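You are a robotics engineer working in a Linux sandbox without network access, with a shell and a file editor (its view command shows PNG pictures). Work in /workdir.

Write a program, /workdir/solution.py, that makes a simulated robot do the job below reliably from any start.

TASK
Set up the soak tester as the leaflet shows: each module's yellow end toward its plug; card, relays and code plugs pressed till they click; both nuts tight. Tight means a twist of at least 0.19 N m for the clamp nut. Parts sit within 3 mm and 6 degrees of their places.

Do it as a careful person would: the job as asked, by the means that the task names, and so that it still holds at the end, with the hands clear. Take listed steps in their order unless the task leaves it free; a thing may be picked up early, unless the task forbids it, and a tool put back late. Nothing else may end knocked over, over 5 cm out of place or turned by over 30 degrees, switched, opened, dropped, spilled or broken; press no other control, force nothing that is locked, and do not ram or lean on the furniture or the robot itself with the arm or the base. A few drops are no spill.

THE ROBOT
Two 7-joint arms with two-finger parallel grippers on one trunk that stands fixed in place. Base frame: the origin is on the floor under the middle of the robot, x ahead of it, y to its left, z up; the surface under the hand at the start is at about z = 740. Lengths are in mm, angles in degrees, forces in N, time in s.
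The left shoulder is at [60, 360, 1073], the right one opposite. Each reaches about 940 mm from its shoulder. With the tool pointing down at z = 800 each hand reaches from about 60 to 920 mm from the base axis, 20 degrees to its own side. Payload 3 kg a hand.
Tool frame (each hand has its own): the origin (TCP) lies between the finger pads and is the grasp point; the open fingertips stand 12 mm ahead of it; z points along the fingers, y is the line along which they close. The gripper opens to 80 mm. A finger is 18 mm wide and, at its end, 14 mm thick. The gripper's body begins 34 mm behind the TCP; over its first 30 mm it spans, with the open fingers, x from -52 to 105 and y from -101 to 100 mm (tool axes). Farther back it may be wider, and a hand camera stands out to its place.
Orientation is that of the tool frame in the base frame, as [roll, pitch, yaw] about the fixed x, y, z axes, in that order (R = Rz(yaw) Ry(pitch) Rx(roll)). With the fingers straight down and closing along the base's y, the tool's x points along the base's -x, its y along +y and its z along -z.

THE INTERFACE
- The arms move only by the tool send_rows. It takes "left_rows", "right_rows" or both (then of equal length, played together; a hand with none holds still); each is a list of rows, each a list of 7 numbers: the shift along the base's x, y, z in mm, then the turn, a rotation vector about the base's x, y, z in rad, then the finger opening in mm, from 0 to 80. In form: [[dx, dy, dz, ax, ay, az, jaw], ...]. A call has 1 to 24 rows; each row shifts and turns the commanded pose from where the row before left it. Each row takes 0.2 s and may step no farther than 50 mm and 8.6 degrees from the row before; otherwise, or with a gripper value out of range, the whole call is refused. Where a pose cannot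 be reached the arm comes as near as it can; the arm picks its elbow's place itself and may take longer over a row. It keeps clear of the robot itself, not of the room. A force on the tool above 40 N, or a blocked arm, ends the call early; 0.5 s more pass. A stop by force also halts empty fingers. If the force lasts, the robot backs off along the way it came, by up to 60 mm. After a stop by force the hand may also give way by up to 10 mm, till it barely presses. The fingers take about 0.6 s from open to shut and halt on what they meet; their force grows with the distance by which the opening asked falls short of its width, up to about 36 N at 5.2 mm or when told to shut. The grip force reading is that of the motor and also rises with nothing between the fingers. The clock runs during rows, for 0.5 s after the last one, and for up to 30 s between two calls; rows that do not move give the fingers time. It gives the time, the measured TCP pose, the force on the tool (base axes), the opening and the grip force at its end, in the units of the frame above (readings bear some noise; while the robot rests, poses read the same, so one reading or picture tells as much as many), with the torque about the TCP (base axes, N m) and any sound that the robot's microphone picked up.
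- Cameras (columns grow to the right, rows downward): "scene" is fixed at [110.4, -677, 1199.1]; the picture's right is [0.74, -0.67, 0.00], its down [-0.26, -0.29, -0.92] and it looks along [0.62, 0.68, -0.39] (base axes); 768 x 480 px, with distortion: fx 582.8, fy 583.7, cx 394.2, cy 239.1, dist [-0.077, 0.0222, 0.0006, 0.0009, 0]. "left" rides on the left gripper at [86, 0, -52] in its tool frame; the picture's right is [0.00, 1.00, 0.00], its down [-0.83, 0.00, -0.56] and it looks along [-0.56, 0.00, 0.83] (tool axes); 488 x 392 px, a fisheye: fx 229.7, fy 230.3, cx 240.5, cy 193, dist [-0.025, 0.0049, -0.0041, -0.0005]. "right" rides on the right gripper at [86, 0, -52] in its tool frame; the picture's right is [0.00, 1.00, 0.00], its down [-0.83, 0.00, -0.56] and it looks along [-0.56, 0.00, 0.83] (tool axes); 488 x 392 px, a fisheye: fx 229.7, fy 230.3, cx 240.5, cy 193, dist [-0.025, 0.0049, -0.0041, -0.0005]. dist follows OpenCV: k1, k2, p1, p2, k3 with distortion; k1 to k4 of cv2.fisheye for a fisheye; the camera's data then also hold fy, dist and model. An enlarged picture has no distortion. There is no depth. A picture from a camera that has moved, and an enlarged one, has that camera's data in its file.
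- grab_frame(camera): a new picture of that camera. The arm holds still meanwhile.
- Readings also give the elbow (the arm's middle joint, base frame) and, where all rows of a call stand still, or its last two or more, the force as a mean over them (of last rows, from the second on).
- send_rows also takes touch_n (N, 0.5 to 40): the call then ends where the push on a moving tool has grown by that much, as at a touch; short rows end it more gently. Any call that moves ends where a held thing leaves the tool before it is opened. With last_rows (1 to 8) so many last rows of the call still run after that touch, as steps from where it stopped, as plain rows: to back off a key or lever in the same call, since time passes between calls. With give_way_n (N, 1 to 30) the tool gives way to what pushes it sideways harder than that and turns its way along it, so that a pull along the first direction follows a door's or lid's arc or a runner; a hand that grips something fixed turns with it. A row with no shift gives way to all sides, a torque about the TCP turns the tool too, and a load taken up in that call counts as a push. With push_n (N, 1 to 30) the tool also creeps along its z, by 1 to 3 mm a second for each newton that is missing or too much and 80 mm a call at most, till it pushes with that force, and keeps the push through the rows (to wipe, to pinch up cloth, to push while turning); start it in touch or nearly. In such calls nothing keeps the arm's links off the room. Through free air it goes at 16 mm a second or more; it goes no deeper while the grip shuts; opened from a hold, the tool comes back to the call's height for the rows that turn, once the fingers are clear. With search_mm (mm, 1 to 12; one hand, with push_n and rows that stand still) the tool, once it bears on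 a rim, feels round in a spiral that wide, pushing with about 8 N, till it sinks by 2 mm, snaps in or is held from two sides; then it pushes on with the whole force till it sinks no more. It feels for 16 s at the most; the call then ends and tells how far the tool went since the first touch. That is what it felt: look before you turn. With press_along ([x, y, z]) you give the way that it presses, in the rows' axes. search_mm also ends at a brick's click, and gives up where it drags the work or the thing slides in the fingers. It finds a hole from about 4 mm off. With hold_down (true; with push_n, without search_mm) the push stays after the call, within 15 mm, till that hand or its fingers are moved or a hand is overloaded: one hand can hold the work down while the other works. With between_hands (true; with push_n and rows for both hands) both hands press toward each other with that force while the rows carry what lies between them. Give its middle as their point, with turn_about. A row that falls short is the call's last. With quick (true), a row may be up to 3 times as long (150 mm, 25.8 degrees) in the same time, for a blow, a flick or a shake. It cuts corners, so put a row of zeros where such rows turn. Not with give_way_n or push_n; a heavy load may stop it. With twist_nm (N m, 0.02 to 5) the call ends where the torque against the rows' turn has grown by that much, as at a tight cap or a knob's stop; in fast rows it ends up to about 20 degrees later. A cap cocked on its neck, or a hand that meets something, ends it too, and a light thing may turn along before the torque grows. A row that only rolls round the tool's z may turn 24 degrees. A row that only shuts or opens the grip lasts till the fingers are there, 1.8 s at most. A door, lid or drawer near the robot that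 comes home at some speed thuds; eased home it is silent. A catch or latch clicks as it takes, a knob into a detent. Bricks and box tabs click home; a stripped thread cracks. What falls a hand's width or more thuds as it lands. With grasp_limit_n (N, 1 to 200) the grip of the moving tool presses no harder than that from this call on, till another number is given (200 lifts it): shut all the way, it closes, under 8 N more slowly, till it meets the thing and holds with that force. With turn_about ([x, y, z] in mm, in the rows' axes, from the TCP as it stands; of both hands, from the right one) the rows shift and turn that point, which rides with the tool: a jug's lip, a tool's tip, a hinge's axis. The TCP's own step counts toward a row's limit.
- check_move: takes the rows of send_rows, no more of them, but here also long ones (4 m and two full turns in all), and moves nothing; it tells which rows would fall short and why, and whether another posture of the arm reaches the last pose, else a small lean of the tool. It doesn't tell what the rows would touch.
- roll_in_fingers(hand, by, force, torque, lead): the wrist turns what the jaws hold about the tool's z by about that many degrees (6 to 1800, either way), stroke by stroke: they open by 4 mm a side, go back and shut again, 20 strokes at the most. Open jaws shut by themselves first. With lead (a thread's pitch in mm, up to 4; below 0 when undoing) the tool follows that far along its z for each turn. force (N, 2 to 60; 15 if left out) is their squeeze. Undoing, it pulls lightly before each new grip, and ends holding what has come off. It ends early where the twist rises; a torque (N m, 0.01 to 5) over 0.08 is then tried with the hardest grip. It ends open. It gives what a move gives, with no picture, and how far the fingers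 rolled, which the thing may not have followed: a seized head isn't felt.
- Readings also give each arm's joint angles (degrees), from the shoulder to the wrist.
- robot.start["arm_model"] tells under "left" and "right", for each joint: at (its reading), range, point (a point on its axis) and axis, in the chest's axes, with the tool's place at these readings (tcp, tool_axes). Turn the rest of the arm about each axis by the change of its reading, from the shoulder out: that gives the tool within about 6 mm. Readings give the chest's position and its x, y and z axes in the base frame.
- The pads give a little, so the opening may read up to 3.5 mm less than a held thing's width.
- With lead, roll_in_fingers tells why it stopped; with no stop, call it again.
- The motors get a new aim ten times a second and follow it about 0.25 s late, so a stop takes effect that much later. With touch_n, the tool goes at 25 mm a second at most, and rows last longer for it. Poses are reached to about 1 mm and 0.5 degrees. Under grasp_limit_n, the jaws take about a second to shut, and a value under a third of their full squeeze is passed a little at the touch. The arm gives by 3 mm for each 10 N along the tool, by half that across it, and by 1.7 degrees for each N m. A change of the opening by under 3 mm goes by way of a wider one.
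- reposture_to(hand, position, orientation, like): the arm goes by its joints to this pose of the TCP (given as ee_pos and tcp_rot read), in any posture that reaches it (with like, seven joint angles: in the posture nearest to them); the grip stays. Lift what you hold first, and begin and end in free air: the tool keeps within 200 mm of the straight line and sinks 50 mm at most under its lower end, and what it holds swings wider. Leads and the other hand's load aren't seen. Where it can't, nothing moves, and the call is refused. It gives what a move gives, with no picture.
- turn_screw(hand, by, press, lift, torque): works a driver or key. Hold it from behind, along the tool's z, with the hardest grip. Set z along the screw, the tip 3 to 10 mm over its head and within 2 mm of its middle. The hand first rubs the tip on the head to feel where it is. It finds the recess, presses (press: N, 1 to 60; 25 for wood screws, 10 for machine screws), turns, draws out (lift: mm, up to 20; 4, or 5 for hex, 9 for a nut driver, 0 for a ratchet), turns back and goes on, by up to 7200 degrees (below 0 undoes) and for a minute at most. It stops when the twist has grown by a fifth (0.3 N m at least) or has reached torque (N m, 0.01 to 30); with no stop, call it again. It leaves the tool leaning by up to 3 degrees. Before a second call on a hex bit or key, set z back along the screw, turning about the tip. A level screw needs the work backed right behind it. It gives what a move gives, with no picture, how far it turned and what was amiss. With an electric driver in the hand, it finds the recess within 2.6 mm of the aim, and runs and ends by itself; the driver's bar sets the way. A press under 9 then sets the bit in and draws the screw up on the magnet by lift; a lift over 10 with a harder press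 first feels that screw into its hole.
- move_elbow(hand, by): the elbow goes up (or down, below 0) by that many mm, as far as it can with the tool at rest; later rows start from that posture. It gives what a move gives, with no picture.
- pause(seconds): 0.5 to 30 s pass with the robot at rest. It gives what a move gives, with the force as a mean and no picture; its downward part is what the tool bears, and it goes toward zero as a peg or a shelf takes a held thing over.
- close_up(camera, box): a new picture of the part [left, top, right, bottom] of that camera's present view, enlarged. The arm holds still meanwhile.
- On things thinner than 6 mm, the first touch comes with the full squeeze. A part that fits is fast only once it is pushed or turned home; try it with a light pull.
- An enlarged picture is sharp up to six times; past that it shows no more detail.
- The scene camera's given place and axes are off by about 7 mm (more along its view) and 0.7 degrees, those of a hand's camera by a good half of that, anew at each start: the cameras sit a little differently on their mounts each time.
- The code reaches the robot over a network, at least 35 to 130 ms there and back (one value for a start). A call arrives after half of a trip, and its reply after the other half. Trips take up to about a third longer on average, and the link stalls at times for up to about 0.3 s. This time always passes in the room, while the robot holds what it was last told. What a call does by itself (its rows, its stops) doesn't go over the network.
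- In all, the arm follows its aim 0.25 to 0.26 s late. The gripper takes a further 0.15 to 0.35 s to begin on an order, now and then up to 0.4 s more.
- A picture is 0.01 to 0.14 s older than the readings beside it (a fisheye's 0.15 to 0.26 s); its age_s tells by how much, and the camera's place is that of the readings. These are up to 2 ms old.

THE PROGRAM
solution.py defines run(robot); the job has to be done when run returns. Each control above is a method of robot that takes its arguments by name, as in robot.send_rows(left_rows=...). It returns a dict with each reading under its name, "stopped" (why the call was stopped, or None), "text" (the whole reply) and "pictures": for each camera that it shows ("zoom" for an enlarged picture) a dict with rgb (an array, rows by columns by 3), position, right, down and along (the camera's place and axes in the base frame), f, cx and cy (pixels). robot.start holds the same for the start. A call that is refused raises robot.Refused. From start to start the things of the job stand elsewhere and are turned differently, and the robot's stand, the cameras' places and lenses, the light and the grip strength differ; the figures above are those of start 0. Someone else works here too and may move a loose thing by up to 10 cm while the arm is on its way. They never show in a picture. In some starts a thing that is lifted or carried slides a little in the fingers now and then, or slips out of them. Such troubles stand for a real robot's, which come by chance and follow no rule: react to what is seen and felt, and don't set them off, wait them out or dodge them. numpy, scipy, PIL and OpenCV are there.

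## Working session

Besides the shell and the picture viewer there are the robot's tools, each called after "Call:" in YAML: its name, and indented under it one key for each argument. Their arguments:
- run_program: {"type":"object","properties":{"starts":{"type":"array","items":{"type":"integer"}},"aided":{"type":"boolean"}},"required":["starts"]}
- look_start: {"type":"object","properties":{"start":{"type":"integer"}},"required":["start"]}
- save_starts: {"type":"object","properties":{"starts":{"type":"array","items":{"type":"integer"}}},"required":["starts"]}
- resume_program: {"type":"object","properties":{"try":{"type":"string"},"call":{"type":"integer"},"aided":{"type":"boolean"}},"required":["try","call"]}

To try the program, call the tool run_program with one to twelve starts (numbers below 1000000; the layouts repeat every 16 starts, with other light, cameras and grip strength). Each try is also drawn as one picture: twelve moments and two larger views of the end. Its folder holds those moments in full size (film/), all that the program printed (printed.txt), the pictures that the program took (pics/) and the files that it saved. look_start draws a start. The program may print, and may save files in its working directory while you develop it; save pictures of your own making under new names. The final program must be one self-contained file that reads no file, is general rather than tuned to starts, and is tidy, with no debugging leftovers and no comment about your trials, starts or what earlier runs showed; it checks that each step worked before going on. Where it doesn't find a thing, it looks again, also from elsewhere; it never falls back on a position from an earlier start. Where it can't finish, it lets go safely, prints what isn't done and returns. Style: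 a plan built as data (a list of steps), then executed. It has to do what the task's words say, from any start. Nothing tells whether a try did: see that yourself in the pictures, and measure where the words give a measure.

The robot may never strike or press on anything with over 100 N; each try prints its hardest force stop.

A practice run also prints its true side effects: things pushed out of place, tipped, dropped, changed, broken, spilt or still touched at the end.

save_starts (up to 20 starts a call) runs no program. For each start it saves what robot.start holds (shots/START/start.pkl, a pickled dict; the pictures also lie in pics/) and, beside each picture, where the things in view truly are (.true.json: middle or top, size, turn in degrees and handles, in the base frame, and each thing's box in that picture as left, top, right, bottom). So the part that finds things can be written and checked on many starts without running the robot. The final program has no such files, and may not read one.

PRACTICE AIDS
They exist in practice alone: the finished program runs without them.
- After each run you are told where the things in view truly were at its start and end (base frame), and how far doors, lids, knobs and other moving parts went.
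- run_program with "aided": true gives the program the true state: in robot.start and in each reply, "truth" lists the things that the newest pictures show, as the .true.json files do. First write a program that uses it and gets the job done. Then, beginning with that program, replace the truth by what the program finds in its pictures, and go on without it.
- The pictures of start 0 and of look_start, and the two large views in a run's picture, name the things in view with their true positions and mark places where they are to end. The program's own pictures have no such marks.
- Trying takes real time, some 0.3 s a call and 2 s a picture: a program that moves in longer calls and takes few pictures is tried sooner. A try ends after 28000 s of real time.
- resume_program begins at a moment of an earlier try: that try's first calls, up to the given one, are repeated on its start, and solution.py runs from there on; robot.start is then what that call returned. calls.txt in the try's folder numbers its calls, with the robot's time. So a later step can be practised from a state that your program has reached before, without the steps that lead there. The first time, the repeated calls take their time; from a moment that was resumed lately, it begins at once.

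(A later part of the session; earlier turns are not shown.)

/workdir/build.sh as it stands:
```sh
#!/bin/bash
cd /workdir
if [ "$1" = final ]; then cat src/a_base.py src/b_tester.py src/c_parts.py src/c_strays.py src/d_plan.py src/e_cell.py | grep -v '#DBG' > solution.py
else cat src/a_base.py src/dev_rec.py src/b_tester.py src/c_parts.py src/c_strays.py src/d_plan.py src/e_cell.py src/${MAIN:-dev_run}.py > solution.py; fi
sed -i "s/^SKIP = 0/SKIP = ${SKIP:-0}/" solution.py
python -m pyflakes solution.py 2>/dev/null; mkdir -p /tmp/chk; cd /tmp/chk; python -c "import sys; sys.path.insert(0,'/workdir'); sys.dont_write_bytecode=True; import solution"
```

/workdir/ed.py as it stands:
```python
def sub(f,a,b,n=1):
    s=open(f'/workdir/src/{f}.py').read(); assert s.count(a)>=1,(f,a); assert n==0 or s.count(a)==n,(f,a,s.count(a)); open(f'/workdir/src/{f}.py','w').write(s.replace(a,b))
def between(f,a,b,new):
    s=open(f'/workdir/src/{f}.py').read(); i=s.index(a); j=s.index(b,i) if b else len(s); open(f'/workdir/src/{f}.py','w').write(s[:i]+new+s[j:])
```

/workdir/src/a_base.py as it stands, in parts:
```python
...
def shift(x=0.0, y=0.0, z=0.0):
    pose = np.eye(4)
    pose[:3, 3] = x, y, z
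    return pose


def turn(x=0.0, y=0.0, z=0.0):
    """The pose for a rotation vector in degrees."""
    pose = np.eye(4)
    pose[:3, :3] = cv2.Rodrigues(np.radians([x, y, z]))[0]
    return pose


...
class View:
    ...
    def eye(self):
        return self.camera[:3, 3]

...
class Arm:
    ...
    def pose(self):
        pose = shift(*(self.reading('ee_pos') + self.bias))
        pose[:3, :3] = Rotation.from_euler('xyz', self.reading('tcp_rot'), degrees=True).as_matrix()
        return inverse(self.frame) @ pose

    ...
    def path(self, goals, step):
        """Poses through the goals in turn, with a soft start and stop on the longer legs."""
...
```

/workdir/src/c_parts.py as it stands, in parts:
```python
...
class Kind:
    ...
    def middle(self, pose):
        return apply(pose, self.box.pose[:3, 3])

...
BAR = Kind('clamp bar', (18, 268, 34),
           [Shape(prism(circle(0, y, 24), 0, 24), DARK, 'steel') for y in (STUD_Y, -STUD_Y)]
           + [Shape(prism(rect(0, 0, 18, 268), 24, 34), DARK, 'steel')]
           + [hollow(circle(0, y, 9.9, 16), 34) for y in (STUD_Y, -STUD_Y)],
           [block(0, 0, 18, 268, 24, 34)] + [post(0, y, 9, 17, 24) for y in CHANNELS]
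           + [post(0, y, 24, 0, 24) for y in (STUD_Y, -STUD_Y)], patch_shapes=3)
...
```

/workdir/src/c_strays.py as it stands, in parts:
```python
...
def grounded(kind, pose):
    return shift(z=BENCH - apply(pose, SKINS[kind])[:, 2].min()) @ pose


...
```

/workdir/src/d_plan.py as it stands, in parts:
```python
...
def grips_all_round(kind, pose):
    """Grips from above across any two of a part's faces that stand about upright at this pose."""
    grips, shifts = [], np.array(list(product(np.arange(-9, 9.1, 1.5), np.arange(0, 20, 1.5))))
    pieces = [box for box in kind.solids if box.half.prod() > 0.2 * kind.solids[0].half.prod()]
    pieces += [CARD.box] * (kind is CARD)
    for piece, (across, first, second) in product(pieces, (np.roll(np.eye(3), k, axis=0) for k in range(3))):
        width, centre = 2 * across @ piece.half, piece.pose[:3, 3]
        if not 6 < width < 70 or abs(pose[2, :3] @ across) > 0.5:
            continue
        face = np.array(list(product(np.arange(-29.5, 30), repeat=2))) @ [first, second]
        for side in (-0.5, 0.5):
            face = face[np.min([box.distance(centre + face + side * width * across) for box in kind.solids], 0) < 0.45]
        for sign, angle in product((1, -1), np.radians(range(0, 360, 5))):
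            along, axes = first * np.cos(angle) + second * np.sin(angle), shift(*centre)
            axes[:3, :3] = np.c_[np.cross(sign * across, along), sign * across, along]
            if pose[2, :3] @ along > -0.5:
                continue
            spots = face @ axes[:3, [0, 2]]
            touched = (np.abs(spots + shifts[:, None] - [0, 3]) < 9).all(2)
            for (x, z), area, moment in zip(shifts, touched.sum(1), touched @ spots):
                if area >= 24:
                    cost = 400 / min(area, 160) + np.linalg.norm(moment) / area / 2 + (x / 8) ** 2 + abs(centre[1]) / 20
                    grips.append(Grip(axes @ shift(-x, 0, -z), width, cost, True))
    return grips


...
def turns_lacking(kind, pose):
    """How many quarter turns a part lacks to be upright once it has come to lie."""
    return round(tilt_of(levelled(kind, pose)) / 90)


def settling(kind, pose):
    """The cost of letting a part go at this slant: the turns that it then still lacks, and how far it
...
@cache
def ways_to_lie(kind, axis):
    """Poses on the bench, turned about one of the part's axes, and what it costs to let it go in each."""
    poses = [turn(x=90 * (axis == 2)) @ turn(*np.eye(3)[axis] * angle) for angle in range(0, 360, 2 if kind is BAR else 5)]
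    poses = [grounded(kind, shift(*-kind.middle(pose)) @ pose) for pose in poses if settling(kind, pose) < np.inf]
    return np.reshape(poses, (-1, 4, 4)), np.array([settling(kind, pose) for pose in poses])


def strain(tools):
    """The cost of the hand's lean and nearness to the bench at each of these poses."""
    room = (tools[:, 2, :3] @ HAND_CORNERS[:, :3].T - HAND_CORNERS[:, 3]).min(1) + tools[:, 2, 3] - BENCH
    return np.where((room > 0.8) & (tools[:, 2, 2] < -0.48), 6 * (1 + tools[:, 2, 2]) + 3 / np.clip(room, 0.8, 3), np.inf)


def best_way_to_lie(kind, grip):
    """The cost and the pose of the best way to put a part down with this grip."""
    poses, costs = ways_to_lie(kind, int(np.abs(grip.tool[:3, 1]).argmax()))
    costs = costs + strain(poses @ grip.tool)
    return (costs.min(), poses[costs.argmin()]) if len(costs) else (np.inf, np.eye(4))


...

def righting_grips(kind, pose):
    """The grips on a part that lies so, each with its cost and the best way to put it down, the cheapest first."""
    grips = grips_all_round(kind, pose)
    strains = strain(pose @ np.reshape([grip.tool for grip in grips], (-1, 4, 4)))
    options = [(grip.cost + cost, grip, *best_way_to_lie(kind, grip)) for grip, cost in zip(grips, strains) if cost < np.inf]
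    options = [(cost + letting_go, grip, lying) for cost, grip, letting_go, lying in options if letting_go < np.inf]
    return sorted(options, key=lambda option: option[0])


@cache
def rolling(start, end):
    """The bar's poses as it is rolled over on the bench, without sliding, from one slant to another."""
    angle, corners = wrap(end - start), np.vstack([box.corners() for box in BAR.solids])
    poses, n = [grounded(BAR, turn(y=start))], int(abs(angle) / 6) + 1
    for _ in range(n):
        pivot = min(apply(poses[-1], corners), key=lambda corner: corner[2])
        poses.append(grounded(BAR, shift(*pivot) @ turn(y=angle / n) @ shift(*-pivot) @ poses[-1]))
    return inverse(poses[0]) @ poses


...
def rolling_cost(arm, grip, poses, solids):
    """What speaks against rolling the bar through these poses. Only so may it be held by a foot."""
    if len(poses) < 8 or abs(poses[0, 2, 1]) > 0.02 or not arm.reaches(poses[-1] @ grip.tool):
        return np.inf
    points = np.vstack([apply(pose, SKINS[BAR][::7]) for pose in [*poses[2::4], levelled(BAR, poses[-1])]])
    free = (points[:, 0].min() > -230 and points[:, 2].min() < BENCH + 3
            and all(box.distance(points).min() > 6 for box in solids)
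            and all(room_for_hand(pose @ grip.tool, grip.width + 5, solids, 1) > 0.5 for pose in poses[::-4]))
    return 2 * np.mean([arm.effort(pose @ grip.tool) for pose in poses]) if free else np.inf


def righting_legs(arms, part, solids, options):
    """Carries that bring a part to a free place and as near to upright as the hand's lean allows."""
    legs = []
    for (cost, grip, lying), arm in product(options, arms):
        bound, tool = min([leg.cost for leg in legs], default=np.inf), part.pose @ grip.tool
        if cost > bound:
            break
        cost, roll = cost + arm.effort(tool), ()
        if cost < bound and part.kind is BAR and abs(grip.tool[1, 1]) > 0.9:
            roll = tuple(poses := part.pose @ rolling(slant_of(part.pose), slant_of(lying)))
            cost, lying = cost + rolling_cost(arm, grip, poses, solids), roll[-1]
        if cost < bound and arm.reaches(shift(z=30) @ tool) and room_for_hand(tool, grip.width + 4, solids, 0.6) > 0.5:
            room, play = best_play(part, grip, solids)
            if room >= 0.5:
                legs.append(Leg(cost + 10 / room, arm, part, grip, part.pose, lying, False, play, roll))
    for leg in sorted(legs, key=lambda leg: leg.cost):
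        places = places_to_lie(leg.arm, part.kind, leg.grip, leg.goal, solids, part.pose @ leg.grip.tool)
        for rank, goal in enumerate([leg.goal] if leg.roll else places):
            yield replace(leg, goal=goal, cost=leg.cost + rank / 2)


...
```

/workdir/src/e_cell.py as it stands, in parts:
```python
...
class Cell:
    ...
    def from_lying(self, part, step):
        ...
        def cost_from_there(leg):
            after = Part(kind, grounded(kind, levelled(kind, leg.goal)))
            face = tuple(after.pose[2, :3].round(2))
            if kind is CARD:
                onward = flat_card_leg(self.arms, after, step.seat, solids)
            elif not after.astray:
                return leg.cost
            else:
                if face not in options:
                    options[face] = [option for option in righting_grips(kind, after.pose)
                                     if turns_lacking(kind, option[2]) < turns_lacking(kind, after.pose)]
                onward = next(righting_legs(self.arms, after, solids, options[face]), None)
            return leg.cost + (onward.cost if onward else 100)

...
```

```bash
cd /workdir; sed -n 381,730p src/e_cell.py; cat src/dev_topple.py src/dev_fault.py src/dev_run.py t8.py
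```

```text
                leg = leg or self.from_lying(part, step)
            if leg:
                return leg
        raise Trouble(f'no {step.kind.name} is within reach')

    # ---- taking and putting

    def approach(self, leg):
        """Looks at the part from three sides, and ends over it with the fingers set. Returns its pose."""
        arm, part, grip, pose = leg.arm, leg.part, leg.grip, leg.start
        kind, solids = part.kind, self.solids(part)
        self.use(arm)
        height = kind.corners(pose)[:, 2].max() + TIP + 14 - (pose @ grip.tool)[2, 3]
        for rise in (grip.back(pose, height + more) for more in range(0, 41, 5)):
            if room_for_hand(rise @ pose @ grip.tool, grip.width + leg.play, solids) > 4:
                break
        first, second = self.viewpoints(arm, kind, pose, rise @ pose @ grip.tool, solids)
        self.travel(arm, first, jaw=80)
        views = [arm.close_up(kind.corners(pose), 14)]
        pose = self.measure(views, part, pose, (6, 3, 1.5, 0.7))
        self.travel(arm, second)
        views.append(arm.close_up(kind.corners(pose)))
        pose = self.measure(views, part, pose, (3, 1.5, 0.7))
        arm.set_jaw(grip.width + leg.play if grip.width else 50)
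        self.travel(arm, rise @ pose @ grip.tool)
        views.append(arm.close_up(kind.corners(pose)))
        part.pose = self.measure(views, part, pose, (1.5, 0.8, 0.5, 0.4))
        dump('take', kind.name, views, part.pose)  #DBG
        return part.pose

    def drag(self, leg):
        """Presses lightly on the part and draws it over the ground."""
        arm, part, way = leg.arm, leg.part, (leg.goal - leg.start)[:3, 3]
        spot = self.approach(leg) @ leg.grip.tool
        arm.set_jaw(0)
        arm.move(shift(z=5) @ spot, step=6, touch_n=6)
        arm.feel(12, 3)
        log('  drag from', (arm.pose - spot)[:3, 3], way, arm.reading('wrist_force'))  #DBG
        arm.play([arm.aim] * 6, push_n=DRAG_PUSH)
        arm.restart()
        log('  pushing', (arm.pose - spot)[:3, 3], arm.reading('wrist_force'))  #DBG
        arm.play(arm.path([shift(*way) @ arm.aim], 2.5), push_n=DRAG_PUSH)
        arm.restart()
        log('  drag to', (arm.pose - spot)[:3, 3], arm.reading('wrist_force'), arm.reply['stopped'])  #DBG
        part.pose = shift(*(arm.pose - spot)[:2, 3]) @ part.pose
        arm.move(shift(z=40) @ arm.aim, step=8)

    def take(self, leg):
        """Grips the part and lifts it clear."""
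        arm, part, grip, kind = leg.arm, leg.part, leg.grip, leg.part.kind
        pose = self.approach(leg)
        arm.move(shift(z=arm.overhang) @ pose @ grip.tool, step=6, touch_n=8)
        width = arm.set_jaw(0)
        if not grip.width - 5 < width < grip.width + 2:
            raise Trouble(f'the fingers did not close on the {kind.name}')
        view = arm.close_up(kind.corners(pose), 6)
        held = grip.centred(inverse(view.tool) @ pose)
        found = self.look_in_hand(view, part, held)
        log('  grip', width, (view.tool @ (found.pose - held))[:3, 3], turn_of(found.pose @ inverse(held)), round(found.share, 2))  #DBG
        self.load, arm.keeps_level = Load(leg, found.pose, found.share, width), kind is BAR
        arm.move(shift(z=1 if leg.roll else 16 if kind is CARD or part.astray else 8) @ arm.aim, step=5)

    def roll_over(self, poses):
        """Rolls the load over on the bench, with its far end resting there."""
        arm, part = self.load.leg.arm, self.load.leg.part
        poses = [part.pose @ inverse(poses[0]) @ pose for pose in poses]
        arm.move(*(shift(z=1.5 + arm.overhang) @ grounded(part.kind, pose) @ self.load.leg.grip.tool for pose in poses), step=3)
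        arm.feel(4, 2, step=0.5)
        log('  rolled', round(self.height_over(poses[-1]), 2), arm.reading('joint angles').round(), arm.reading('wrist_force'), arm.reading('wrist_torque'), arm.reading('width'))  #DBG
        dump('hand', part.kind.name, [arm.close_up(part.kind.corners(poses[-1]))], poses[-1])  #DBG
        self.let_go(poses[-1])
        part.pose = grounded(part.kind, levelled(part.kind, poses[-1]))

    def check_load(self):
        """Makes sure that the part is still in the fingers, and notes how it has slid there."""
        load = self.load
        arm, part = load.leg.arm, load.leg.part
        if abs(arm.reading('width') - load.width) > 3:
            raise Trouble(f'the {part.kind.name} has left the fingers')
        view = arm.close_up(part.kind.corners(arm.pose @ load.held), 20)
        now = self.look_in_hand(view, part, load.held, (1, 0.6, 0.4))
        if now.share < 0.85 * load.share:
            slid = [inverse(view.tool) @ shift(z=-depth) @ view.tool @ load.held for depth in (0, 3, 6)]
            fits = [self.look_in_hand(view, part, held, (2.5, 1.5, 1, 0.6, 0.4)) for held in slid]
            now = max([now, *fits], key=lambda found: found.count)
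        if now.share < 0.65 * load.share or part.kind is CARD and load.leg.grip.rough:
            log('  PIVOT?', round(now.share, 2))  #DBG
            now = self.look_in_hand(view, part, now.pose, pivoting=True)
        log('  hand', (view.tool @ (now.pose - load.held))[:3, 3], turn_of(now.pose @ inverse(load.held)), round(now.share, 2), arm.reading('width'))  #DBG
        dump('hand', part.kind.name, [view], view.tool @ load.held)  #DBG
        if now.share > 0.6 * load.share:
            load.held = now.pose

    def height_over(self, goal):
        return (self.load.leg.arm.pose @ self.load.held)[2, 3] - goal[2, 3]

    def let_go(self, goal):
        """Opens the fingers a little and draws the hand up; from under an overhang it first backs out."""
        load, self.load = self.load, None
        arm, part = load.leg.arm, load.leg.part
        arm.set_jaw(load.width + 5)
        part.pose = goal
        if room_to_grip(load.leg.grip, goal, load.width + 8, [box.at(goal) for box in part.kind.solids]) < 0.5:
            arm.move(arm.aim @ shift(z=-30), step=3)
        arm.move(load.leg.grip.back(goal, np.ptp(part.kind.corners(goal)[:, 2]) + 18) @ arm.aim, step=8)

    def set_down(self, goal):
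        """Puts the load on the bench; let go at a slant, it tips onto a face."""
        load = self.load
        arm, part = load.leg.arm, load.leg.part
        height = 16 if part.kind is CARD else 9
        self.travel(arm, shift(z=height) @ goal @ inverse(load.held))
        self.check_load()
        arm.move(shift(z=height - 2) @ goal @ inverse(load.held), step=3)
        arm.feel(height + 4, 3)
        log('  down', round(self.height_over(goal), 2), arm.reading('joint angles').round())  #DBG
        self.let_go(goal)
        if part.astray:
            part.pose = grounded(part.kind, levelled(part.kind, goal))

    def guide_in(self, seat):
        """Lowers the load onto its guides, trying round about if it lands beside them."""
        load = self.load
        arm, kind = load.leg.arm, load.leg.part.kind
        how, solids = HANDLING[kind], self.solids(load.leg.part)
        tool = seat @ inverse(load.held)
        release = next((lift for lift in np.arange(0, how.drop, 0.25)
                        if room_for_hand(shift(z=lift - arm.overhang) @ tool, load.width + 5, solids) > 0.7), how.drop)
        for n, across in enumerate(SEARCH):
            if n % 3 == 2:
                self.check_load()
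                tool = seat @ inverse(load.held)
            aim = shift(*apply(turn(z=yaw_of(tool @ DOWN)), [*across, 0])) @ tool
            for height in (5, 3.5, 2)[n > 0:]:
                arm.move(shift(z=how.entry + height) @ aim, step=2)
            log('  over', across, (arm.pose - aim)[:2, 3], end='')  #DBG
            arm.feel(how.entry + 2 - (release - 0.5 if release else -3), 10 if how.clicks else 8)
            log(' left', round(self.height_over(seat), 2), 'of', release, (arm.pose - aim)[:2, 3], arm.reading('wrist_force'), arm.heard)  #DBG
            if 'snap' in arm.heard or self.height_over(seat) < max(how.entry - 3, 2):
                return release
            arm.move(shift(z=how.entry + 4 - self.height_over(seat)) @ arm.aim, step=2)
        raise Trouble(f'the {kind.name} does not go in')

    def press_home(self, seat):
        arm = self.load.leg.arm
        for force in (15, 22, 30):
            if 'snap' not in arm.heard:
                arm.feel(self.height_over(seat) + 0.7 * force, force)
                log('  press', force, round(self.height_over(seat), 2), arm.heard)  #DBG
        if 'snap' not in arm.heard:
            raise Trouble('no click was heard')

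    def screw_on(self, seat):
        """Sets the nut on its stud, turns it till the thread has caught, and runs it down."""
        load = self.load
        arm = load.leg.arm
        yaws = arm.stroke(seat @ inverse(load.held))
        for height, step in ((8, 40), (5, 2), (3.5, 2), (2, 2)):
            arm.move(shift(z=HANDLING[NUT].entry + height) @ seat @ turn(z=yaws[0]) @ inverse(load.held), step=step)
        arm.feel(9, 4)
        log('  on stud', round(self.height_over(seat), 2), (arm.pose @ load.held - seat)[:2, 3], arm.reading('wrist_force'), CALLS[0], yaws[0], yaws[-1])  #DBG
        arm.play([arm.aim @ turn(z=yaws[0] - yaw) for yaw in yaws], push_n=5)
        arm.restart()
        log('  caught', round(self.height_over(seat), 2), (arm.pose @ load.held - seat)[:2, 3], arm.reading('wrist_force'), arm.reply['stopped'])  #DBG
        for _ in range(6):
            arm.command('roll_in_fingers', hand=arm.name, by=1500, force=20, torque=0.15, lead=NUT_LEAD)
            arm.restart()
            log('  roll', round(self.height_over(seat), 2), arm.reply['stopped'], arm.reply['fingers rolled'], arm.reply['strokes'], arm.reading('width'), arm.heard)  #DBG
            if arm.reading('width') < NUT.size[0] - 5:
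                raise Trouble('the nut has left its stud')
            if arm.reply['stopped'] and self.height_over(seat) < 2.5:
                break
        arm.jaw = load.width = NUT.size[0] + 10

    def inspect(self, arm, part):
        """Looks from two sides whether a part lies as it should."""
        kind, seat, solids = part.kind, part.pose, self.solids(part)
        views = [arm.close_up(kind.corners(seat), 12)]
        self.travel(arm, self.viewpoints(arm, kind, seat, arm.aim, solids)[1])
        views.append(arm.close_up(kind.corners(seat), 12))
        found = fit(views, kind, seat, (2, 2, 2, 4, 4, 0.01 if kind is NUT else 4), (3, 1.5, 0.8, 0.5), solids)
        log('  seated', (inverse(seat) @ found.pose)[:3, 3], turn_of(inverse(seat) @ found.pose), round(found.share, 2))  #DBG
        dump('seated', kind.name, views, seat)  #DBG
        if found.share < 0.5 or not sits(kind, found.pose, seat):
            self.lose(part, seat)
            raise Trouble(f'the {kind.name} does not lie right')

    def put_in(self, seat):
        """Puts the load in its place and makes sure that it sits there."""
        load = self.load
        arm, part, how = load.leg.arm, load.leg.part, HANDLING[load.leg.part.kind]
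        self.travel(arm, shift(z=how.entry + 8) @ seat @ inverse(load.held))
        self.check_load()
        arm.heard = ''
        if part.kind is NUT:
            self.screw_on(seat)
        else:
            release = self.guide_in(seat)
            if how.clicks:
                self.press_home(seat)
            elif self.height_over(seat) > release + 1:
                arm.feel(self.height_over(seat) - release + 6, 12)
                log('  more', round(self.height_over(seat), 2))  #DBG
        part.seated = how.clicks
        self.let_go(seat)
        if not how.clicks:
            self.inspect(arm, part)
            part.seated = True

    def put_back(self):
        """Puts the load down where it came from, or else on a free spot."""
        load = self.load
        arm, part, grip = load.leg.arm, load.leg.part, load.leg.grip
        kind, solids = part.kind, self.solids(part)
        if over_plate((arm.pose @ load.held)[:3, 3]):
            arm.move(shift(z=HANDLING[kind].entry + 8) @ arm.aim, step=4)
        places = places_to_lie(arm, kind, grip, best_way_to_lie(kind, grip)[1], solids, arm.aim)
        self.set_down(next(places, part.pose) if part.astray else part.pose)

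    def recover(self):
        """After trouble: gets the hand empty and clear."""
        arm, load = self.busy, self.load
        arm.play([arm.aim] * 3)
        if load and not load.leg.roll and abs(arm.reading('width') - load.width) < 3:
            try:
                self.put_back()
            except OutOfReach:
                self.park(arm)
                raise
            self.lose(load.leg.part, load.leg.part.pose)
            return
        if load:
            log('LOST', load.leg.part.kind.name, 'from', load.leg.start[:3, 3], 'stop', arm.aim[:3, 3], 'call', CALLS[0], arm.heard)  #DBG
            self.lose(load.leg.part, arm.pose @ load.held)
        self.load = None
        arm.set_jaw(arm.reading('width') + 6)
        with suppress(OutOfReach):
            if load and load.leg.roll:
                arm.move(arm.aim @ shift(z=-30), step=3)
            arm.move(shift(z=max(0, 90 - arm.aim[2, 3])) @ arm.aim, step=10)

    # ---- the steps of the plan

    def carry(self, leg):
        log(leg.part.kind.name, 'call', CALLS[0], leg.arm.name, 'final' if leg.final else 'via', leg.goal[:2, 3], leg.goal[2, :3], round(leg.cost, 1), leg.start[:2, 3], round(yaw_of(leg.start)), 'grip', round(leg.grip.width, 1), leg.grip.tool[:3, 3], turn_of(leg.grip.tool @ DOWN).round())  #DBG
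        try:
            if not leg.grip.width:
                self.drag(leg)
            elif leg.roll:
                self.take(leg)
                self.roll_over(leg.roll)
            else:
                self.take(leg)
                (self.put_in if leg.final else self.set_down)(leg.goal)
        except Trouble:
            leg.arm.mishaps.append(leg.start @ leg.grip.tool)
            raise
        if not leg.final and (tilt_of(leg.goal) > 1 or tilt_of(leg.start) > 30 or not leg.grip.width):
            self.review(leg.part)

    def gather(self, step):
        """Brings to the front those parts that the filled tester would screen off."""
        for _ in range(CARRIES):
            legs = (self.to_front(part) or part.astray and self.from_lying(part, step)
                    for part in self.loose(step.kind) if part.astray or self.blocked_later(part))
            leg = next(filter(None, legs), None)
            if not leg:
                return
            self.carry(leg)

    def install(self, step):
        """Brings a part to its seat, in as many carries as it takes."""
        for _ in range(CARRIES):
            for part in self.parts:
                if part.kind is step.kind and sits(step.kind, part.pose, step.seat):
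                    if part.seated or not HANDLING[step.kind].clicks:
                        part.pose, part.seated = step.seat, True
                        return
            self.carry(self.choose(step))
        raise Trouble(f'the {step.kind.name} does not come to stand')

    def tighten(self, step):
        """Turns a nut that is down with the hardest grip, until the wrist feels enough twist."""
        arm = max(self.arms, key=lambda arm: arm.side * step.seat[1, 3])
        start = step.seat @ tool_pose((0, 0, 16), 30 - 50 * arm.side)
        self.use(arm)
        self.travel(arm, shift(z=30) @ start, jaw=NUT.size[0] + 12)
        for torque in NUT_TORQUES:
            arm.move(start, step=6, touch_n=8)
            if abs(arm.set_jaw(0) - NUT.size[0]) > 4:
                raise Trouble('the nut is not on its stud')
            twists = []
            for _ in range(3):
                arm.play([arm.aim])
                twists.append(arm.reading('wrist_torque')[2])
            stopped = arm.play([start @ turn(z=3 * k) for k in range(1, 25)],
                               twist_nm=max(torque - float(np.mean(twists)), 0.1))
            log('  twist', torque, np.round(twists, 2), stopped and stopped[:90], arm.reading('wrist_torque')[2], arm.reading('grasp_force'), arm.heard)  #DBG
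            arm.set_jaw(NUT.size[0] + 12)
            if stopped and 'torque' in stopped:
                arm.move(shift(z=45) @ arm.aim, step=8)
                return
        raise Trouble('the nut does not come tight')

    def carry_out(self, step):
        """Does one step of the plan, in several attempts if need be."""
        for attempt in range(ATTEMPTS):
            try:
                if attempt:
                    self.recover()
                    self.take_stock(step.kind, attempt - 1)
                getattr(self, step.action)(step)
                return
            except Trouble as trouble:
                print(f'{step.name}: {str(trouble)[:110]}')
                log('TROUBLE call', CALLS[0], self.busy.pose[:3, 3], self.busy.heard, self.busy.reading('joint angles').round())  #DBG
                if attempt > 4:  #DBG
                    break  #DBG
        raise Trouble(f'{step.name}: given up')

    def stand_down(self):
        """Puts down what is held and takes the hands out of the way."""
        for action in (self.recover, lambda: self.park(self.busy)) if self.busy else ():
            try:
                action()
            except Trouble as trouble:
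                print(trouble)


def run(robot):
    cell, left_to_do = Cell(robot), list(PLAN)
    try:
        cell.prepare()
        cell.survey()
        while left_to_do:
            cell.carry_out(left_to_do[0])
            del left_to_do[0]
    except Trouble as trouble:
        print(trouble)
        print('not done:', ', '.join(f'{step.action} {step.name}' for step in left_to_do))
    cell.stand_down()


def run(robot):
    robot = Rec(robot)
    cell = Cell(robot)
    cell.prepare()
    cell.survey()
    rng = np.random.default_rng(int(abs(cell.arms[0].correction[0, 3]) * 1e6))
    for kind in (BAR, CARD):
        step = [s for s in PLAN if s.kind is kind][0]
        try:
            keep(cell)
            part = cell.loose(kind)[0]
            if kind is BAR:
                leg = cell.to_front(part); goal = leg.goal; roll = rng.choice((-1, 1)) * 32
            else:
                for _ in range(200):
                    goal = shift(rng.uniform(-135, -85), rng.uniform(-100, 60), BENCH) @ turn(z=rng.uniform(-40, 40))
                    if room_for_part(kind, shift(z=20) @ goal, cell.solids(part)[1:], 19) > 18 and (leg := best_leg(cell.arms, part, goal, cell.solids(part), False, np.inf)): break
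                goal = leg.goal; roll = 14 * np.sign(goal[0, 0])
            cell.take(leg); arm, load = leg.arm, cell.load
            pose = shift(z=8) @ grounded(kind, goal @ turn(y=roll))
            if kind is BAR:
                for roll in (roll, -roll):
                    for up in range(4, 30, 2):
                        pose = shift(z=up) @ grounded(kind, goal @ turn(y=roll))
                        if room_for_hand(pose @ inverse(load.held), 40, cell.solids(part)) > 2: break
                    if arm.reaches(pose @ inverse(load.held)): break
            cell.travel(arm, shift(z=20) @ pose @ inverse(load.held)); arm.move(pose @ inverse(load.held), step=5)
            arm.set_jaw(50 if kind is BAR else 30); arm.move(arm.aim @ shift(z=-60), step=10)
            cell.load = None; cell.lose(part, pose)
            cell.take_stock(kind, 0)
            if kind is CARD and cell.loose(kind):
                leg = dragging_leg(cell.arms, cell.loose(kind)[0], cell.solids(cell.loose(kind)[0]))
                log('FORCED DRAG', leg is not None)
                if leg: cell.carry(leg)
        except Trouble as trouble:
            print('SETUP', trouble)
            cell.recover()
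        try:
            keep(cell)
            cell.carry_out(step)
        except Trouble as trouble:
            print('NOT DONE', trouble)
            cell.stand_down()
    cell.stand_down()


FAULT = {'socket': 0.1, 'module': 0.2, 'card': 0.8, 'relay': 0.2, 'clamp bar': 0.8, 'nut': 0.3}
def run(robot):
    robot = Rec(robot)
    cell = Cell(robot)
    cell.prepare()
    cell.survey()
    rng = np.random.default_rng(int(abs(cell.arms[0].correction[0, 3]) * 1e6))
    real_travel, dropped = cell.travel, []
    def travel(arm, goal, jaw=None):
        load = cell.load
        if not load or rng.random() > FAULT.get(load.leg.part.kind.name, 0.2) * 0.25 ** dropped.count(step.name):
            return real_travel(arm, goal, jaw)
        dropped.append(step.name)
        real = arm.move; got = []
        arm.move = lambda *goals, **kw: got.extend(goals)
        real_travel(arm, goal); del arm.move
        poses = arm.path(got, 25); k = int(rng.integers(min(2, len(poses) - 1), max(len(poses) - 1, 3)))
        axes = arm.frame[:3, :3]; poses = poses[:min(k + 4, len(poses))]
        if len(poses) > 24: arm.play(poses[:-24]); k -= len(poses) - 24; poses = poses[-24:]
        rows = [np.r_[axes @ (b - a)[:3, 3], axes @ np.radians(turn_of(b @ inverse(a))), 0 if i < k else load.width + 3] for i, (a, b) in enumerate(zip([arm.aim, *poses], poses))]
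        arm.command('send_rows', **{f'{arm.name}_rows': np.round(rows, 5).tolist()}); arm.restart()
        arm.set_jaw(load.width + 6)
        raise Trouble('test drop')
    cell.travel = travel
    try:
        for step in PLAN[SKIP:]:
            keep(cell)
            cell.carry_out(step)
    except Trouble as trouble:
        print('NOT DONE', trouble)
    cell.stand_down()


def run(robot):
    robot = Rec(robot)
    cell = resumed(robot)
    try:
        if cell is None:
            cell = Cell(robot)
            cell.prepare()
            cell.survey()
        for step in PLAN[SKIP:]:
            keep(cell)
            cell.carry_out(step)
    except Trouble as trouble:
        print('NOT DONE', trouble)
    cell.stand_down()
from off import *
import off,sys
B=pickle.load(open('/tmp/bars.pkl','rb'))
n,call,vs,(pt,kn),sv=B[28]
cell=cell_of('021_start55'); fixed=[Part(KN[a],p,True) for a,p in kn]
step=[s for s in off.PLAN if s.kind is BAR][0]
cases=[(-160,0,0,106),(-160,0,180,106),(-78,-81,2,180),(135,246,0,106),(-30,300,168,106),(-130,180,180,106),(-30,300,60,180),(-85,0,0,106),(-85,0,180,106),(100,260,10,180)]
for x,y,yaw,roll in cases[int(sys.argv[1])::2]:
    part=Part(BAR,grounded(BAR,shift(x,y)@turn(z=yaw)@turn(y=roll)@inverse(BAR.box.pose))); cell.parts=fixed+[part]
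    t=time.time(); txt=[]
    for k in range(6):
        try: leg=cell.choose(step)
        except Trouble: txt.append('NONE'); break
        a,b=leg.start@leg.grip.tool,leg.goal@leg.grip.tool
        txt.append(f"{leg.arm.name[0]}{'F' if leg.final else ''} w{leg.grip.width:.0f} c{leg.cost:.0f} {tilt_of(a@DOWN):.0f}>{tilt_of(b@DOWN):.0f} sw{leg.arm.heading(b)-leg.arm.heading(a):.0f} up{tilt_of(leg.goal):.0f} {BAR.middle(leg.goal)[:2].round()}")
        if leg.final: break
        part.pose=grounded(BAR,levelled(BAR,leg.goal))
    print((x,y,yaw,roll),' | '.join(txt),f'{time.time()-t:.0f}s',flush=True)
```

```bash
cd /workdir; cat ed.py; cat > /tmp/e1.py <<'EOF'
import sys; sys.path.insert(0,'/workdir')
from ed import *
sub('d_plan', """        if not 6 < width < 70 or abs(pose[2, :3] @ across) > 0.5:
            continue
""", """        if not 6 < width < 70 or abs(pose[2, :3] @ across) > 0.5 or kind is BAR and piece.radius and not across[1]:
            continue
""")
sub('d_plan', '''def ways_to_lie(kind, axis):
    """Poses on the bench, turned about one of the part's axes, and what it costs to let it go in each."""
    poses = [turn(x=90 * (axis == 2)) @ turn(*np.eye(3)[axis] * angle) for angle in range(0, 360, 2 if kind is BAR else 5)]
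    poses = [grounded(kind, shift(*-kind.middle(pose)) @ pose) for pose in poses if settling(kind, pose) < np.inf]
''', '''def ways_to_lie(kind, axis, lacking):
    """Poses on the bench, turned about one of the part's axes and lacking so many turns at the most,
    and what it costs to let it go in each."""
    angles = range(0, 360, 2 if kind is BAR else 5)
    poses = [turn(x=90 * (axis == 2)) @ turn(*np.eye(3)[axis] * angle) for angle in angles]
    poses = [grounded(kind, shift(*-kind.middle(pose)) @ pose) for pose in poses
             if settling(kind, pose) < np.inf and turns_lacking(kind, pose) <= lacking]
''')
sub('d_plan', '''def best_way_to_lie(kind, grip):
    """The cost and the pose of the best way to put a part down with this grip."""
    poses, costs = ways_to_lie(kind, int(np.abs(grip.tool[:3, 1]).argmax()))
''', '''def best_way_to_lie(kind, grip, lacking=2):
    """The cost and the pose of the best way to put a part down with this grip."""
    poses, costs = ways_to_lie(kind, int(np.abs(grip.tool[:3, 1]).argmax()), lacking)
''')
between('d_plan', 'def righting_grips(kind, pose):', '@cache\ndef rolling(', '''def by_foot(kind, grip):
    """Whether a grip is on one of the bar's feet. That will do to roll it over, but not to carry it."""
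    return kind is BAR and abs(grip.tool[1, 1]) > 0.9


def righting_grips(kind, pose, must_gain=False):
    """The grips on a part that lies so, the cheapest first, each with its cost and the best way to put it down."""
    grips, fewer, options = grips_all_round(kind, pose), turns_lacking(kind, pose) - 1, []
    for grip, taking in zip(grips, strain(pose @ np.reshape([grip.tool for grip in grips], (-1, 4, 4)))):
        if taking < np.inf:
            letting_go, lying = best_way_to_lie(kind, grip, fewer if must_gain or by_foot(kind, grip) else 2)
            options += [(grip.cost + taking + letting_go, grip, lying)] * bool(letting_go < np.inf)
    return sorted(options, key=lambda option: option[0])


''')
sub('d_plan', "if cost < bound and part.kind is BAR and abs(grip.tool[1, 1]) > 0.9:", "if cost < bound and by_foot(part.kind, grip):")
sub('d_plan', '''through these poses. Only so may it be held by a foot."""''', '''through these poses."""''')
sub('e_cell', """                    options[face] = [option for option in righting_grips(kind, after.pose)
                                     if turns_lacking(kind, option[2]) < turns_lacking(kind, after.pose)]
""", """                    options[face] = righting_grips(kind, after.pose, must_gain=True)
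""")
EOF
python /tmp/e1.py; ls /tmp/*.pkl; ./build.sh; (timeout 550 python t8.py 0 > /tmp/t8a.txt 2>&1 & timeout 550 python t8.py 1 > /tmp/t8b.txt 2>&1; wait); cat /tmp/t8a.txt /tmp/t8b.txt
```

```text
def sub(f,a,b,n=1):
    s=open(f'/workdir/src/{f}.py').read(); assert s.count(a)>=1,(f,a); assert n==0 or s.count(a)==n,(f,a,s.count(a)); open(f'/workdir/src/{f}.py','w').write(s.replace(a,b))
def between(f,a,b,new):
    s=open(f'/workdir/src/{f}.py').read(); i=s.index(a); j=s.index(b,i) if b else len(s); open(f'/workdir/src/{f}.py','w').write(s[:i]+new+s[j:])
/tmp/bars.pkl
/tmp/cards.pkl
/tmp/located.pkl
/tmp/strays.pkl
(-160, 0, 0, 106) l w0 c0 0>0 sw0 up106 [-215.    0.] | l w10 c84 15>0 sw-60 up90 [-90. 200.] | r w24 c30 30>53 sw-0 up22 [-103.  222.] | rF w18 c8 8>8 sw60 up0 [8. 0.] 43s
(-78, -81, 2, 180) r w0 c0 0>0 sw0 up180 [-138.  -81.] | l w24 c95 20>50 sw0 up110 [-160.  -82.] | r w10 c90 29>23 sw91 up90 [ -90. -240.] | r w24 c40 55>28 sw-0 up22 [ -90. -265.] | rF w18 c9 4>4 sw90 up0 [8. 0.] 133s
(-30, 300, 168, 106) l w10 c87 25>18 sw-75 up90 [-90. 280.] | l w24 c32 30>53 sw0 up22 [-90. 255.] | l w18 c7 0>0 sw-90 up0 [-130.  -80.] | rF w18 c4 4>4 sw0 up0 [8. 0.] 54s
(-30, 300, 60, 180) l w24 c89 30>42 sw-0 up108 [-41. 281.] | l w24 c31 30>53 sw-0 up22 [-54. 259.] | l w18 c4 0>0 sw-60 up0 [-130.   40.] | rF w18 c4 4>4 sw0 up0 [8. 0.] 62s
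(-85, 0, 180, 106) l w10 c86 16>0 sw120 up90 [-90. 200.] | r w24 c30 30>53 sw-0 up22 [-103.  222.] | rF w18 c8 8>8 sw60 up0 [8. 0.] 34s
(-160, 0, 180, 106) l w10 c87 17>5 sw119 up90 [-90. 200.] | r w24 c30 30>53 sw-0 up22 [-103.  222.] | rF w18 c8 8>8 sw60 up0 [8. 0.] 30s
(135, 246, 0, 106) l w0 c14 30>30 sw0 up106 [135. 266.] | l w0 c13 30>30 sw0 up105 [113. 305.] | l w0 c8 30>30 sw0 up105 [ 53. 305.] | l w0 c0 0>0 sw0 up105 [ -7. 305.] | l w10 c85 18>10 sw59 up90 [-50. 280.] | l w24 c31 30>53 sw-0 up22 [-63. 258.] 36s
(-130, 180, 180, 106) r w10 c87 16>0 sw90 up90 [ -90. -240.] | r w24 c33 30>53 sw0 up22 [ -90. -215.] | rF w18 c9 4>4 sw90 up0 [8. 0.] 28s
(-85, 0, 0, 106) l w0 c0 0>0 sw0 up106 [-145.    0.] | l w10 c90 15>0 sw-60 up90 [-90. 200.] | r w24 c30 30>53 sw-0 up22 [-103.  222.] | rF w18 c8 8>8 sw60 up0 [8. 0.] 48s
(100, 260, 10, 180) l w0 c7 30>30 sw0 up180 [ 73. 308.] | l w18 c154 20>18 sw-40 up178 [-90. 280.] | r w24 c89 20>50 sw-0 up110 [-109.  291.] | l w10 c85 15>0 sw90 up90 [-90. 280.] | l w24 c33 30>53 sw0 up22 [-103.  258.] | l w18 c4 0>0 sw-60 up0 [-130.  -80.] 307s
```

```bash
cd /workdir; MAIN=dev_topple ./build.sh; cat src/dev_rec.py; cat lg.sh
```

```text
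# ---- development recorder
import pickle as _pk, zlib as _zl
np.set_printoptions(precision=2, suppress=True, linewidth=200)
CALLS = [0]
_LOG = open('log.txt', 'w'); _DUMP = open('dump.pkl', 'wb'); _PICS = {}
def log(*a, **k): print(*a, **k, file=_LOG, flush=True)
_print = print
def print(*a, **k):
    _print(*a, **k)
    if 'file' not in k: _print('!!', *a, file=_LOG, flush=True)
def dump(tag, name, views, pose):
    _pk.dump((tag, name, [(v.data['call'], v.camera, v.tool, v.opening, v.gain) for v in views], pose), _DUMP); _DUMP.flush()
class Rec:
    def __init__(s, robot):
        s._r = robot; s.start = robot.start; s.Refused = robot.Refused; s._f = open('rec.pkl', 'wb'); s._save('start', {}, robot.start)
    def _save(s, name, kw, r):
        for p in r.get('pictures', {}).values(): p['call'] = CALLS[0]
        r = dict(r); r['pictures'] = {k: {**p, 'rgb': cv2.imencode('.jpg', np.asarray(p['rgb']), [cv2.IMWRITE_JPEG_QUALITY, 97, cv2.IMWRITE_JPEG_SAMPLING_FACTOR, cv2.IMWRITE_JPEG_SAMPLING_FACTOR_444])[1]} for k, p in r.get('pictures', {}).items()}
        _pk.dump((name, kw, r), s._f); s._f.flush()
    def __getattr__(s, name):
        f = getattr(s._r, name)
        def call(**kw):
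            r = f(**kw); CALLS[0] += 1; s._save(name, kw, r); return r
        return call

RESUME = None
SKIP = 0
_STATES = open('states.pkl', 'wb')
def keep(cell):
    arms = [{k: v for k, v in vars(a).items() if k != 'robot'} for a in cell.arms]
    for a in arms:
        a['reply'] = {k: v for k, v in a['reply'].items() if k != 'pictures'}
        a['first_picture'] = {**a['first_picture'], 'rgb': np.zeros_like(a['first_picture']['rgb'])}
    box = lambda bs: [(b.pose, b.half, b.radius) for b in bs]
    st = dict(call=CALLS[0], arms=arms, parts=[(p.kind.name, {k: v for k, v in vars(p).items() if k != 'kind'}) for p in cell.parts], holder=box(cell.holder), leaflet=box(cell.leaflet), busy=cell.arms.index(cell.busy))
    _pk.dump((CALLS[0], _zl.compress(_pk.dumps(st))), _STATES); _STATES.flush()
def resumed(robot):
    if RESUME is None: return None
    import base64
    st = _pk.loads(_zl.decompress(base64.b64decode(RESUME)))
    real = Arm.__init__; Arm.__init__ = lambda s, r, n: None
    cell = Cell(robot); Arm.__init__ = real
    for a, d in zip(cell.arms, st['arms']): vars(a).update(d); a.robot = robot
    names = {k.name: k for k in KINDS}
    cell.parts = [Part(names[n], **d) for n, d in st['parts']]
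    cell.holder = [Box(*b) for b in st['holder']]; cell.leaflet = [Box(*b) for b in st['leaflet']]; cell.busy = cell.arms[st['busy']]
    log('resumed at', st['call'])
    return cell
#!/bin/bash
# short log view
sed -e 's/array//g; s/np.float64//g; s/  locate [a-z ]* [0-9/. ]*\(  locate\)/\1/g; s/\([0-9]\.[0-9]\)[0-9]/\1/g; s/[]()[]//g; s/  */ /g; s/stopped: stopped in//' runs/$1*/log.txt | grep -v "^ seen\|^overhang\|^left \|^right \|^ odd\|^ over " | cut -c1-${2:-190}
```

Call:
run_program:
  starts: [1,2,3,5]

```text
start 1: the program crashed; ended at 3602 s after 1341 calls; force stops 0; side effects: none; picture: runs/023_start1/film.png
truly, at the start (base frame, mm): test socket middle [663.0, 26.0, 745.0], turned -111.0 degrees; test socket middle [668.0, 157.0, 745.0], turned -97.0 degrees; test socket middle [798.0, 154.0, 745.0], turned -81.0 degrees; test socket middle [804.0, 224.0, 745.0], turned -113.0 degrees; reference module middle [736.0, 237.0, 744.0], turned -119.0 degrees; reference module middle [651.0, 265.0, 744.0], turned -98.0 degrees; reference module middle [723.0, 291.0, 744.0], turned -69.0 degrees; reference module middle [804.0, 286.0, 744.0], turned -121.0 degrees; clamp bar middle [884.0, 276.0, 757.0], turned -94.0 degrees; logger card middle [929.0, -387.0, 769.0], turned -85.0 degrees; relay middle [691.0, -196.0, 750.0], turned -98.0 degrees; relay middle [793.0, -232.0, 750.0], turned -102.0 degrees; relay middle [751.0, -293.0, 750.0], turned -78.0 degrees; relay middle [661.0, -358.0, 750.0], turned -119.0 degrees; code plug middle [787.0, -360.0, 748.0], turned -82.0 degrees; code plug middle [693.0, -119.0, 748.0], turned -92.0 degrees
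truly, at the end (base frame, mm): test socket middle [663.0, 26.0, 745.0], turned -111.0 degrees; test socket middle [668.0, 157.0, 745.0], turned -97.0 degrees; test socket middle [798.0, 154.0, 745.0], turned -81.0 degrees; test socket middle [804.0, 224.0, 745.0], turned -113.0 degrees; reference module middle [736.0, 237.0, 744.0], turned -119.0 degrees; reference module middle [651.0, 265.0, 744.0], turned -98.0 degrees; reference module middle [723.0, 291.0, 744.0], turned -69.0 degrees; reference module middle [804.0, 286.0, 744.0], turned -121.0 degrees; clamp bar middle [592.0, -51.0, 753.0], turned -90.0 degrees; logger card middle [929.0, -387.0, 769.0], turned -85.0 degrees; relay middle [691.0, -196.0, 750.0], turned -98.0 degrees; relay middle [793.0, -232.0, 750.0], turned -102.0 degrees; relay middle [751.0, -293.0, 750.0], turned -78.0 degrees; relay middle [661.0, -358.0, 750.0], turned -119.0 degrees; code plug middle [787.0, -360.0, 748.0], turned -82.0 degrees; code plug middle [693.0, -119.0, 748.0], turned -92.0 degrees
clamp bar: the clamp bar does not come to stand
clamp bar: the clamp bar does not come to stand
clamp bar: the clamp bar does not come to stand
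clamp bar: the clamp bar does not come to stand
clamp bar: the clamp bar does not come to stand
clamp bar: the clamp bar does not come to stand
NOT DONE clamp bar: given up
Traceback (most recent call last):
  File "solution.py", line 2316, in run
    goal = leg.goal; roll = 14 * np.sign(goal[0, 0])
           ^^^^^^^^
AttributeError: 'NoneType' object has no attribute 'goal'

start 2: the program ran to its end; ended at 582 s after 297 calls; force stops 0; side effects: none; picture: runs/023_start2/film.png
truly, at the start (base frame, mm): test socket middle [697.0, 113.0, 745.0], turned -55.0 degrees; test socket middle [709.0, 214.0, 745.0], turned -101.0 degrees; test socket middle [808.0, 155.0, 745.0], turned -81.0 degrees; test socket middle [774.0, 226.0, 745.0], turned -84.0 degrees; reference module middle [614.0, 199.0, 744.0], turned -80.0 degrees; reference module middle [709.0, 285.0, 744.0], turned -70.0 degrees; reference module middle [833.0, 229.0, 744.0], turned -61.0 degrees; reference module middle [837.0, 350.0, 744.0], turned -131.0 degrees; clamp bar middle [906.0, 214.0, 757.0], turned -82.0 degrees; logger card middle [859.0, -392.0, 769.0], turned -61.0 degrees; relay middle [688.0, -146.0, 750.0], turned -90.0 degrees; relay middle [698.0, -206.0, 750.0], turned -83.0 degrees; relay middle [679.0, -377.0, 750.0], turned -80.0 degrees; relay middle [765.0, -454.0, 750.0], turned -70.0 degrees; code plug middle [630.0, -299.0, 748.0], turned -83.0 degrees; code plug middle [750.0, -204.0, 748.0], turned -86.0 degrees
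truly, at the end (base frame, mm): test socket middle [697.0, 113.0, 745.0], turned -55.0 degrees; test socket middle [709.0, 214.0, 745.0], turned -101.0 degrees; test socket middle [808.0, 155.0, 745.0], turned -81.0 degrees; test socket middle [774.0, 226.0, 745.0], turned -84.0 degrees; reference module middle [614.0, 199.0, 744.0], turned -80.0 degrees; reference module middle [709.0, 285.0, 744.0], turned -70.0 degrees; reference module middle [833.0, 229.0, 744.0], turned -61.0 degrees; reference module middle [837.0, 350.0, 744.0], turned -131.0 degrees; clamp bar middle [788.0, -51.0, 771.0], turned -90.0 degrees; logger card middle [846.0, -50.0, 779.0], turned -90.0 degrees; relay middle [671.0, -148.0, 747.0], turned -85.0 degrees; relay middle [698.0, -206.0, 750.0], turned -83.0 degrees; relay middle [679.0, -377.0, 750.0], turned -80.0 degrees; relay middle [765.0, -454.0, 750.0], turned -70.0 degrees; code plug middle [630.0, -299.0, 748.0], turned -83.0 degrees; code plug middle [750.0, -204.0, 748.0], turned -86.0 degrees
SETUP the clamp bar is not where it was
clamp bar: the clamp bar is not where it was
clamp bar: the clamp bar is not where it was

start 3: the program ran to its end; ended at 3975 s after 1527 calls; force stops 0; side effects: soak code3 on the floor; soak card is still touched; picture: runs/023_start3/film.png
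truly, at the start (base frame, mm): test socket middle [596.0, 94.0, 745.0], turned -82.0 degrees; test socket middle [658.0, 230.0, 745.0], turned -75.0 degrees; test socket middle [687.0, 74.0, 745.0], turned -87.0 degrees; test socket middle [810.0, 133.0, 745.0], turned -112.0 degrees; reference module middle [766.0, 215.0, 744.0], turned -132.0 degrees; reference module middle [680.0, 356.0, 744.0], turned -99.0 degrees; reference module middle [837.0, 237.0, 744.0], turned -64.0 degrees; reference module middle [837.0, 320.0, 744.0], turned -108.0 degrees; clamp bar middle [887.0, 270.0, 757.0], turned -93.0 degrees; logger card middle [835.0, -347.0, 769.0], turned -79.0 degrees; relay middle [672.0, -217.0, 750.0], turned -112.0 degrees; relay middle [771.0, -225.0, 750.0], turned -59.0 degrees; relay middle [771.0, -348.0, 750.0], turned -121.0 degrees; relay middle [685.0, -454.0, 750.0], turned -71.0 degrees; code plug middle [628.0, -230.0, 748.0], turned -59.0 degrees; code plug middle [689.0, -146.0, 748.0], turned -58.0 degrees
truly, at the end (base frame, mm): test socket middle [596.0, 94.0, 745.0], turned -82.0 degrees; test socket middle [658.0, 230.0, 745.0], turned -75.0 degrees; test socket middle [692.0, 74.0, 745.0], turned -87.0 degrees; test socket middle [810.0, 133.0, 745.0], turned -112.0 degrees; reference module middle [766.0, 215.0, 744.0], turned -132.0 degrees; reference module middle [680.0, 356.0, 744.0], turned -99.0 degrees; reference module middle [837.0, 237.0, 744.0], turned -64.0 degrees; reference module middle [837.0, 320.0, 744.0], turned -108.0 degrees; clamp bar middle [730.0, -327.0, 753.0], turned -150.0 degrees; logger card middle [664.0, -237.0, 873.0], turned 113.0 degrees; relay middle [672.0, -217.0, 750.0], turned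 -112.0 degrees; relay middle [771.0, -225.0, 750.0], turned -59.0 degrees; relay middle [771.0, -348.0, 750.0], turned -121.0 degrees; relay middle [685.0, -454.0, 750.0], turned -71.0 degrees; code plug middle [628.0, -230.0, 748.0], turned -59.0 degrees; code plug middle [687.0, -152.0, 748.0], turned -52.0 degrees
clamp bar: the clamp bar does not come to stand
clamp bar: the clamp bar does not come to stand
clamp bar: the clamp bar does not come to stand
clamp bar: the clamp bar does not come to stand
clamp bar: the clamp bar does not come to stand
clamp bar: the clamp bar does not come to stand
NOT DONE clamp bar: given up
card: the card is not where it was
card: the card is not where it was
card: the right arm was stopped: out of reach
card: a move was refused: it found no way there; nothing moved
card: a move was refused: it found no way there; nothing moved
card: a move was refused: it found no way there; nothing moved
NOT DONE card: given up
a move was refused: it found no way there; nothing moved
a move was refused: it found no way there; nothing moved
a move was refused: it found no way there; nothing moved
a move was refused: it found no way there; nothing moved

start 5: the program ran to its end; ended at 889 s after 387 calls; force stops 0; side effects: none; picture: runs/023_start5/film.png
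truly, at the start (base frame, mm): test socket middle [640.0, 154.0, 745.0], turned -80.0 degrees; test socket middle [706.0, 230.0, 745.0], turned -84.0 degrees; test socket middle [723.0, 122.0, 745.0], turned -83.0 degrees; test socket middle [810.0, 178.0, 745.0], turned -46.0 degrees; reference module middle [831.0, 273.0, 744.0], turned -89.0 degrees; reference module middle [766.0, 242.0, 744.0], turned -103.0 degrees; reference module middle [751.0, 290.0, 744.0], turned -104.0 degrees; reference module middle [758.0, 335.0, 744.0], turned -73.0 degrees; clamp bar middle [887.0, 232.0, 757.0], turned -92.0 degrees; logger card middle [894.0, -357.0, 769.0], turned -98.0 degrees; relay middle [775.0, -211.0, 750.0], turned -92.0 degrees; relay middle [820.0, -294.0, 750.0], turned -82.0 degrees; relay middle [661.0, -311.0, 750.0], turned -70.0 degrees; relay middle [656.0, -353.0, 750.0], turned -68.0 degrees; code plug middle [593.0, -269.0, 748.0], turned -133.0 degrees; code plug middle [615.0, -134.0, 748.0], turned -85.0 degrees
truly, at the end (base frame, mm): test socket middle [640.0, 154.0, 745.0], turned -80.0 degrees; test socket middle [706.0, 230.0, 745.0], turned -84.0 degrees; test socket middle [723.0, 122.0, 745.0], turned -83.0 degrees; test socket middle [810.0, 178.0, 745.0], turned -46.0 degrees; reference module middle [831.0, 273.0, 744.0], turned -89.0 degrees; reference module middle [766.0, 242.0, 744.0], turned -103.0 degrees; reference module middle [751.0, 290.0, 744.0], turned -104.0 degrees; reference module middle [758.0, 335.0, 744.0], turned -73.0 degrees; clamp bar middle [788.0, -49.0, 771.0], turned 90.0 degrees; logger card middle [846.0, -50.0, 779.0], turned -90.0 degrees; relay middle [775.0, -211.0, 750.0], turned -92.0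 degrees; relay middle [820.0, -294.0, 750.0], turned -82.0 degrees; relay middle [661.0, -311.0, 750.0], turned -70.0 degrees; relay middle [656.0, -353.0, 750.0], turned -68.0 degrees; code plug middle [593.0, -269.0, 748.0], turned -133.0 degrees; code plug middle [615.0, -134.0, 748.0], turned -85.0 degrees
clamp bar: the right arm was stopped: stopped in row 7 (right hand): the force on the tool changed by as much as was aske
card: the card is not where it was
```

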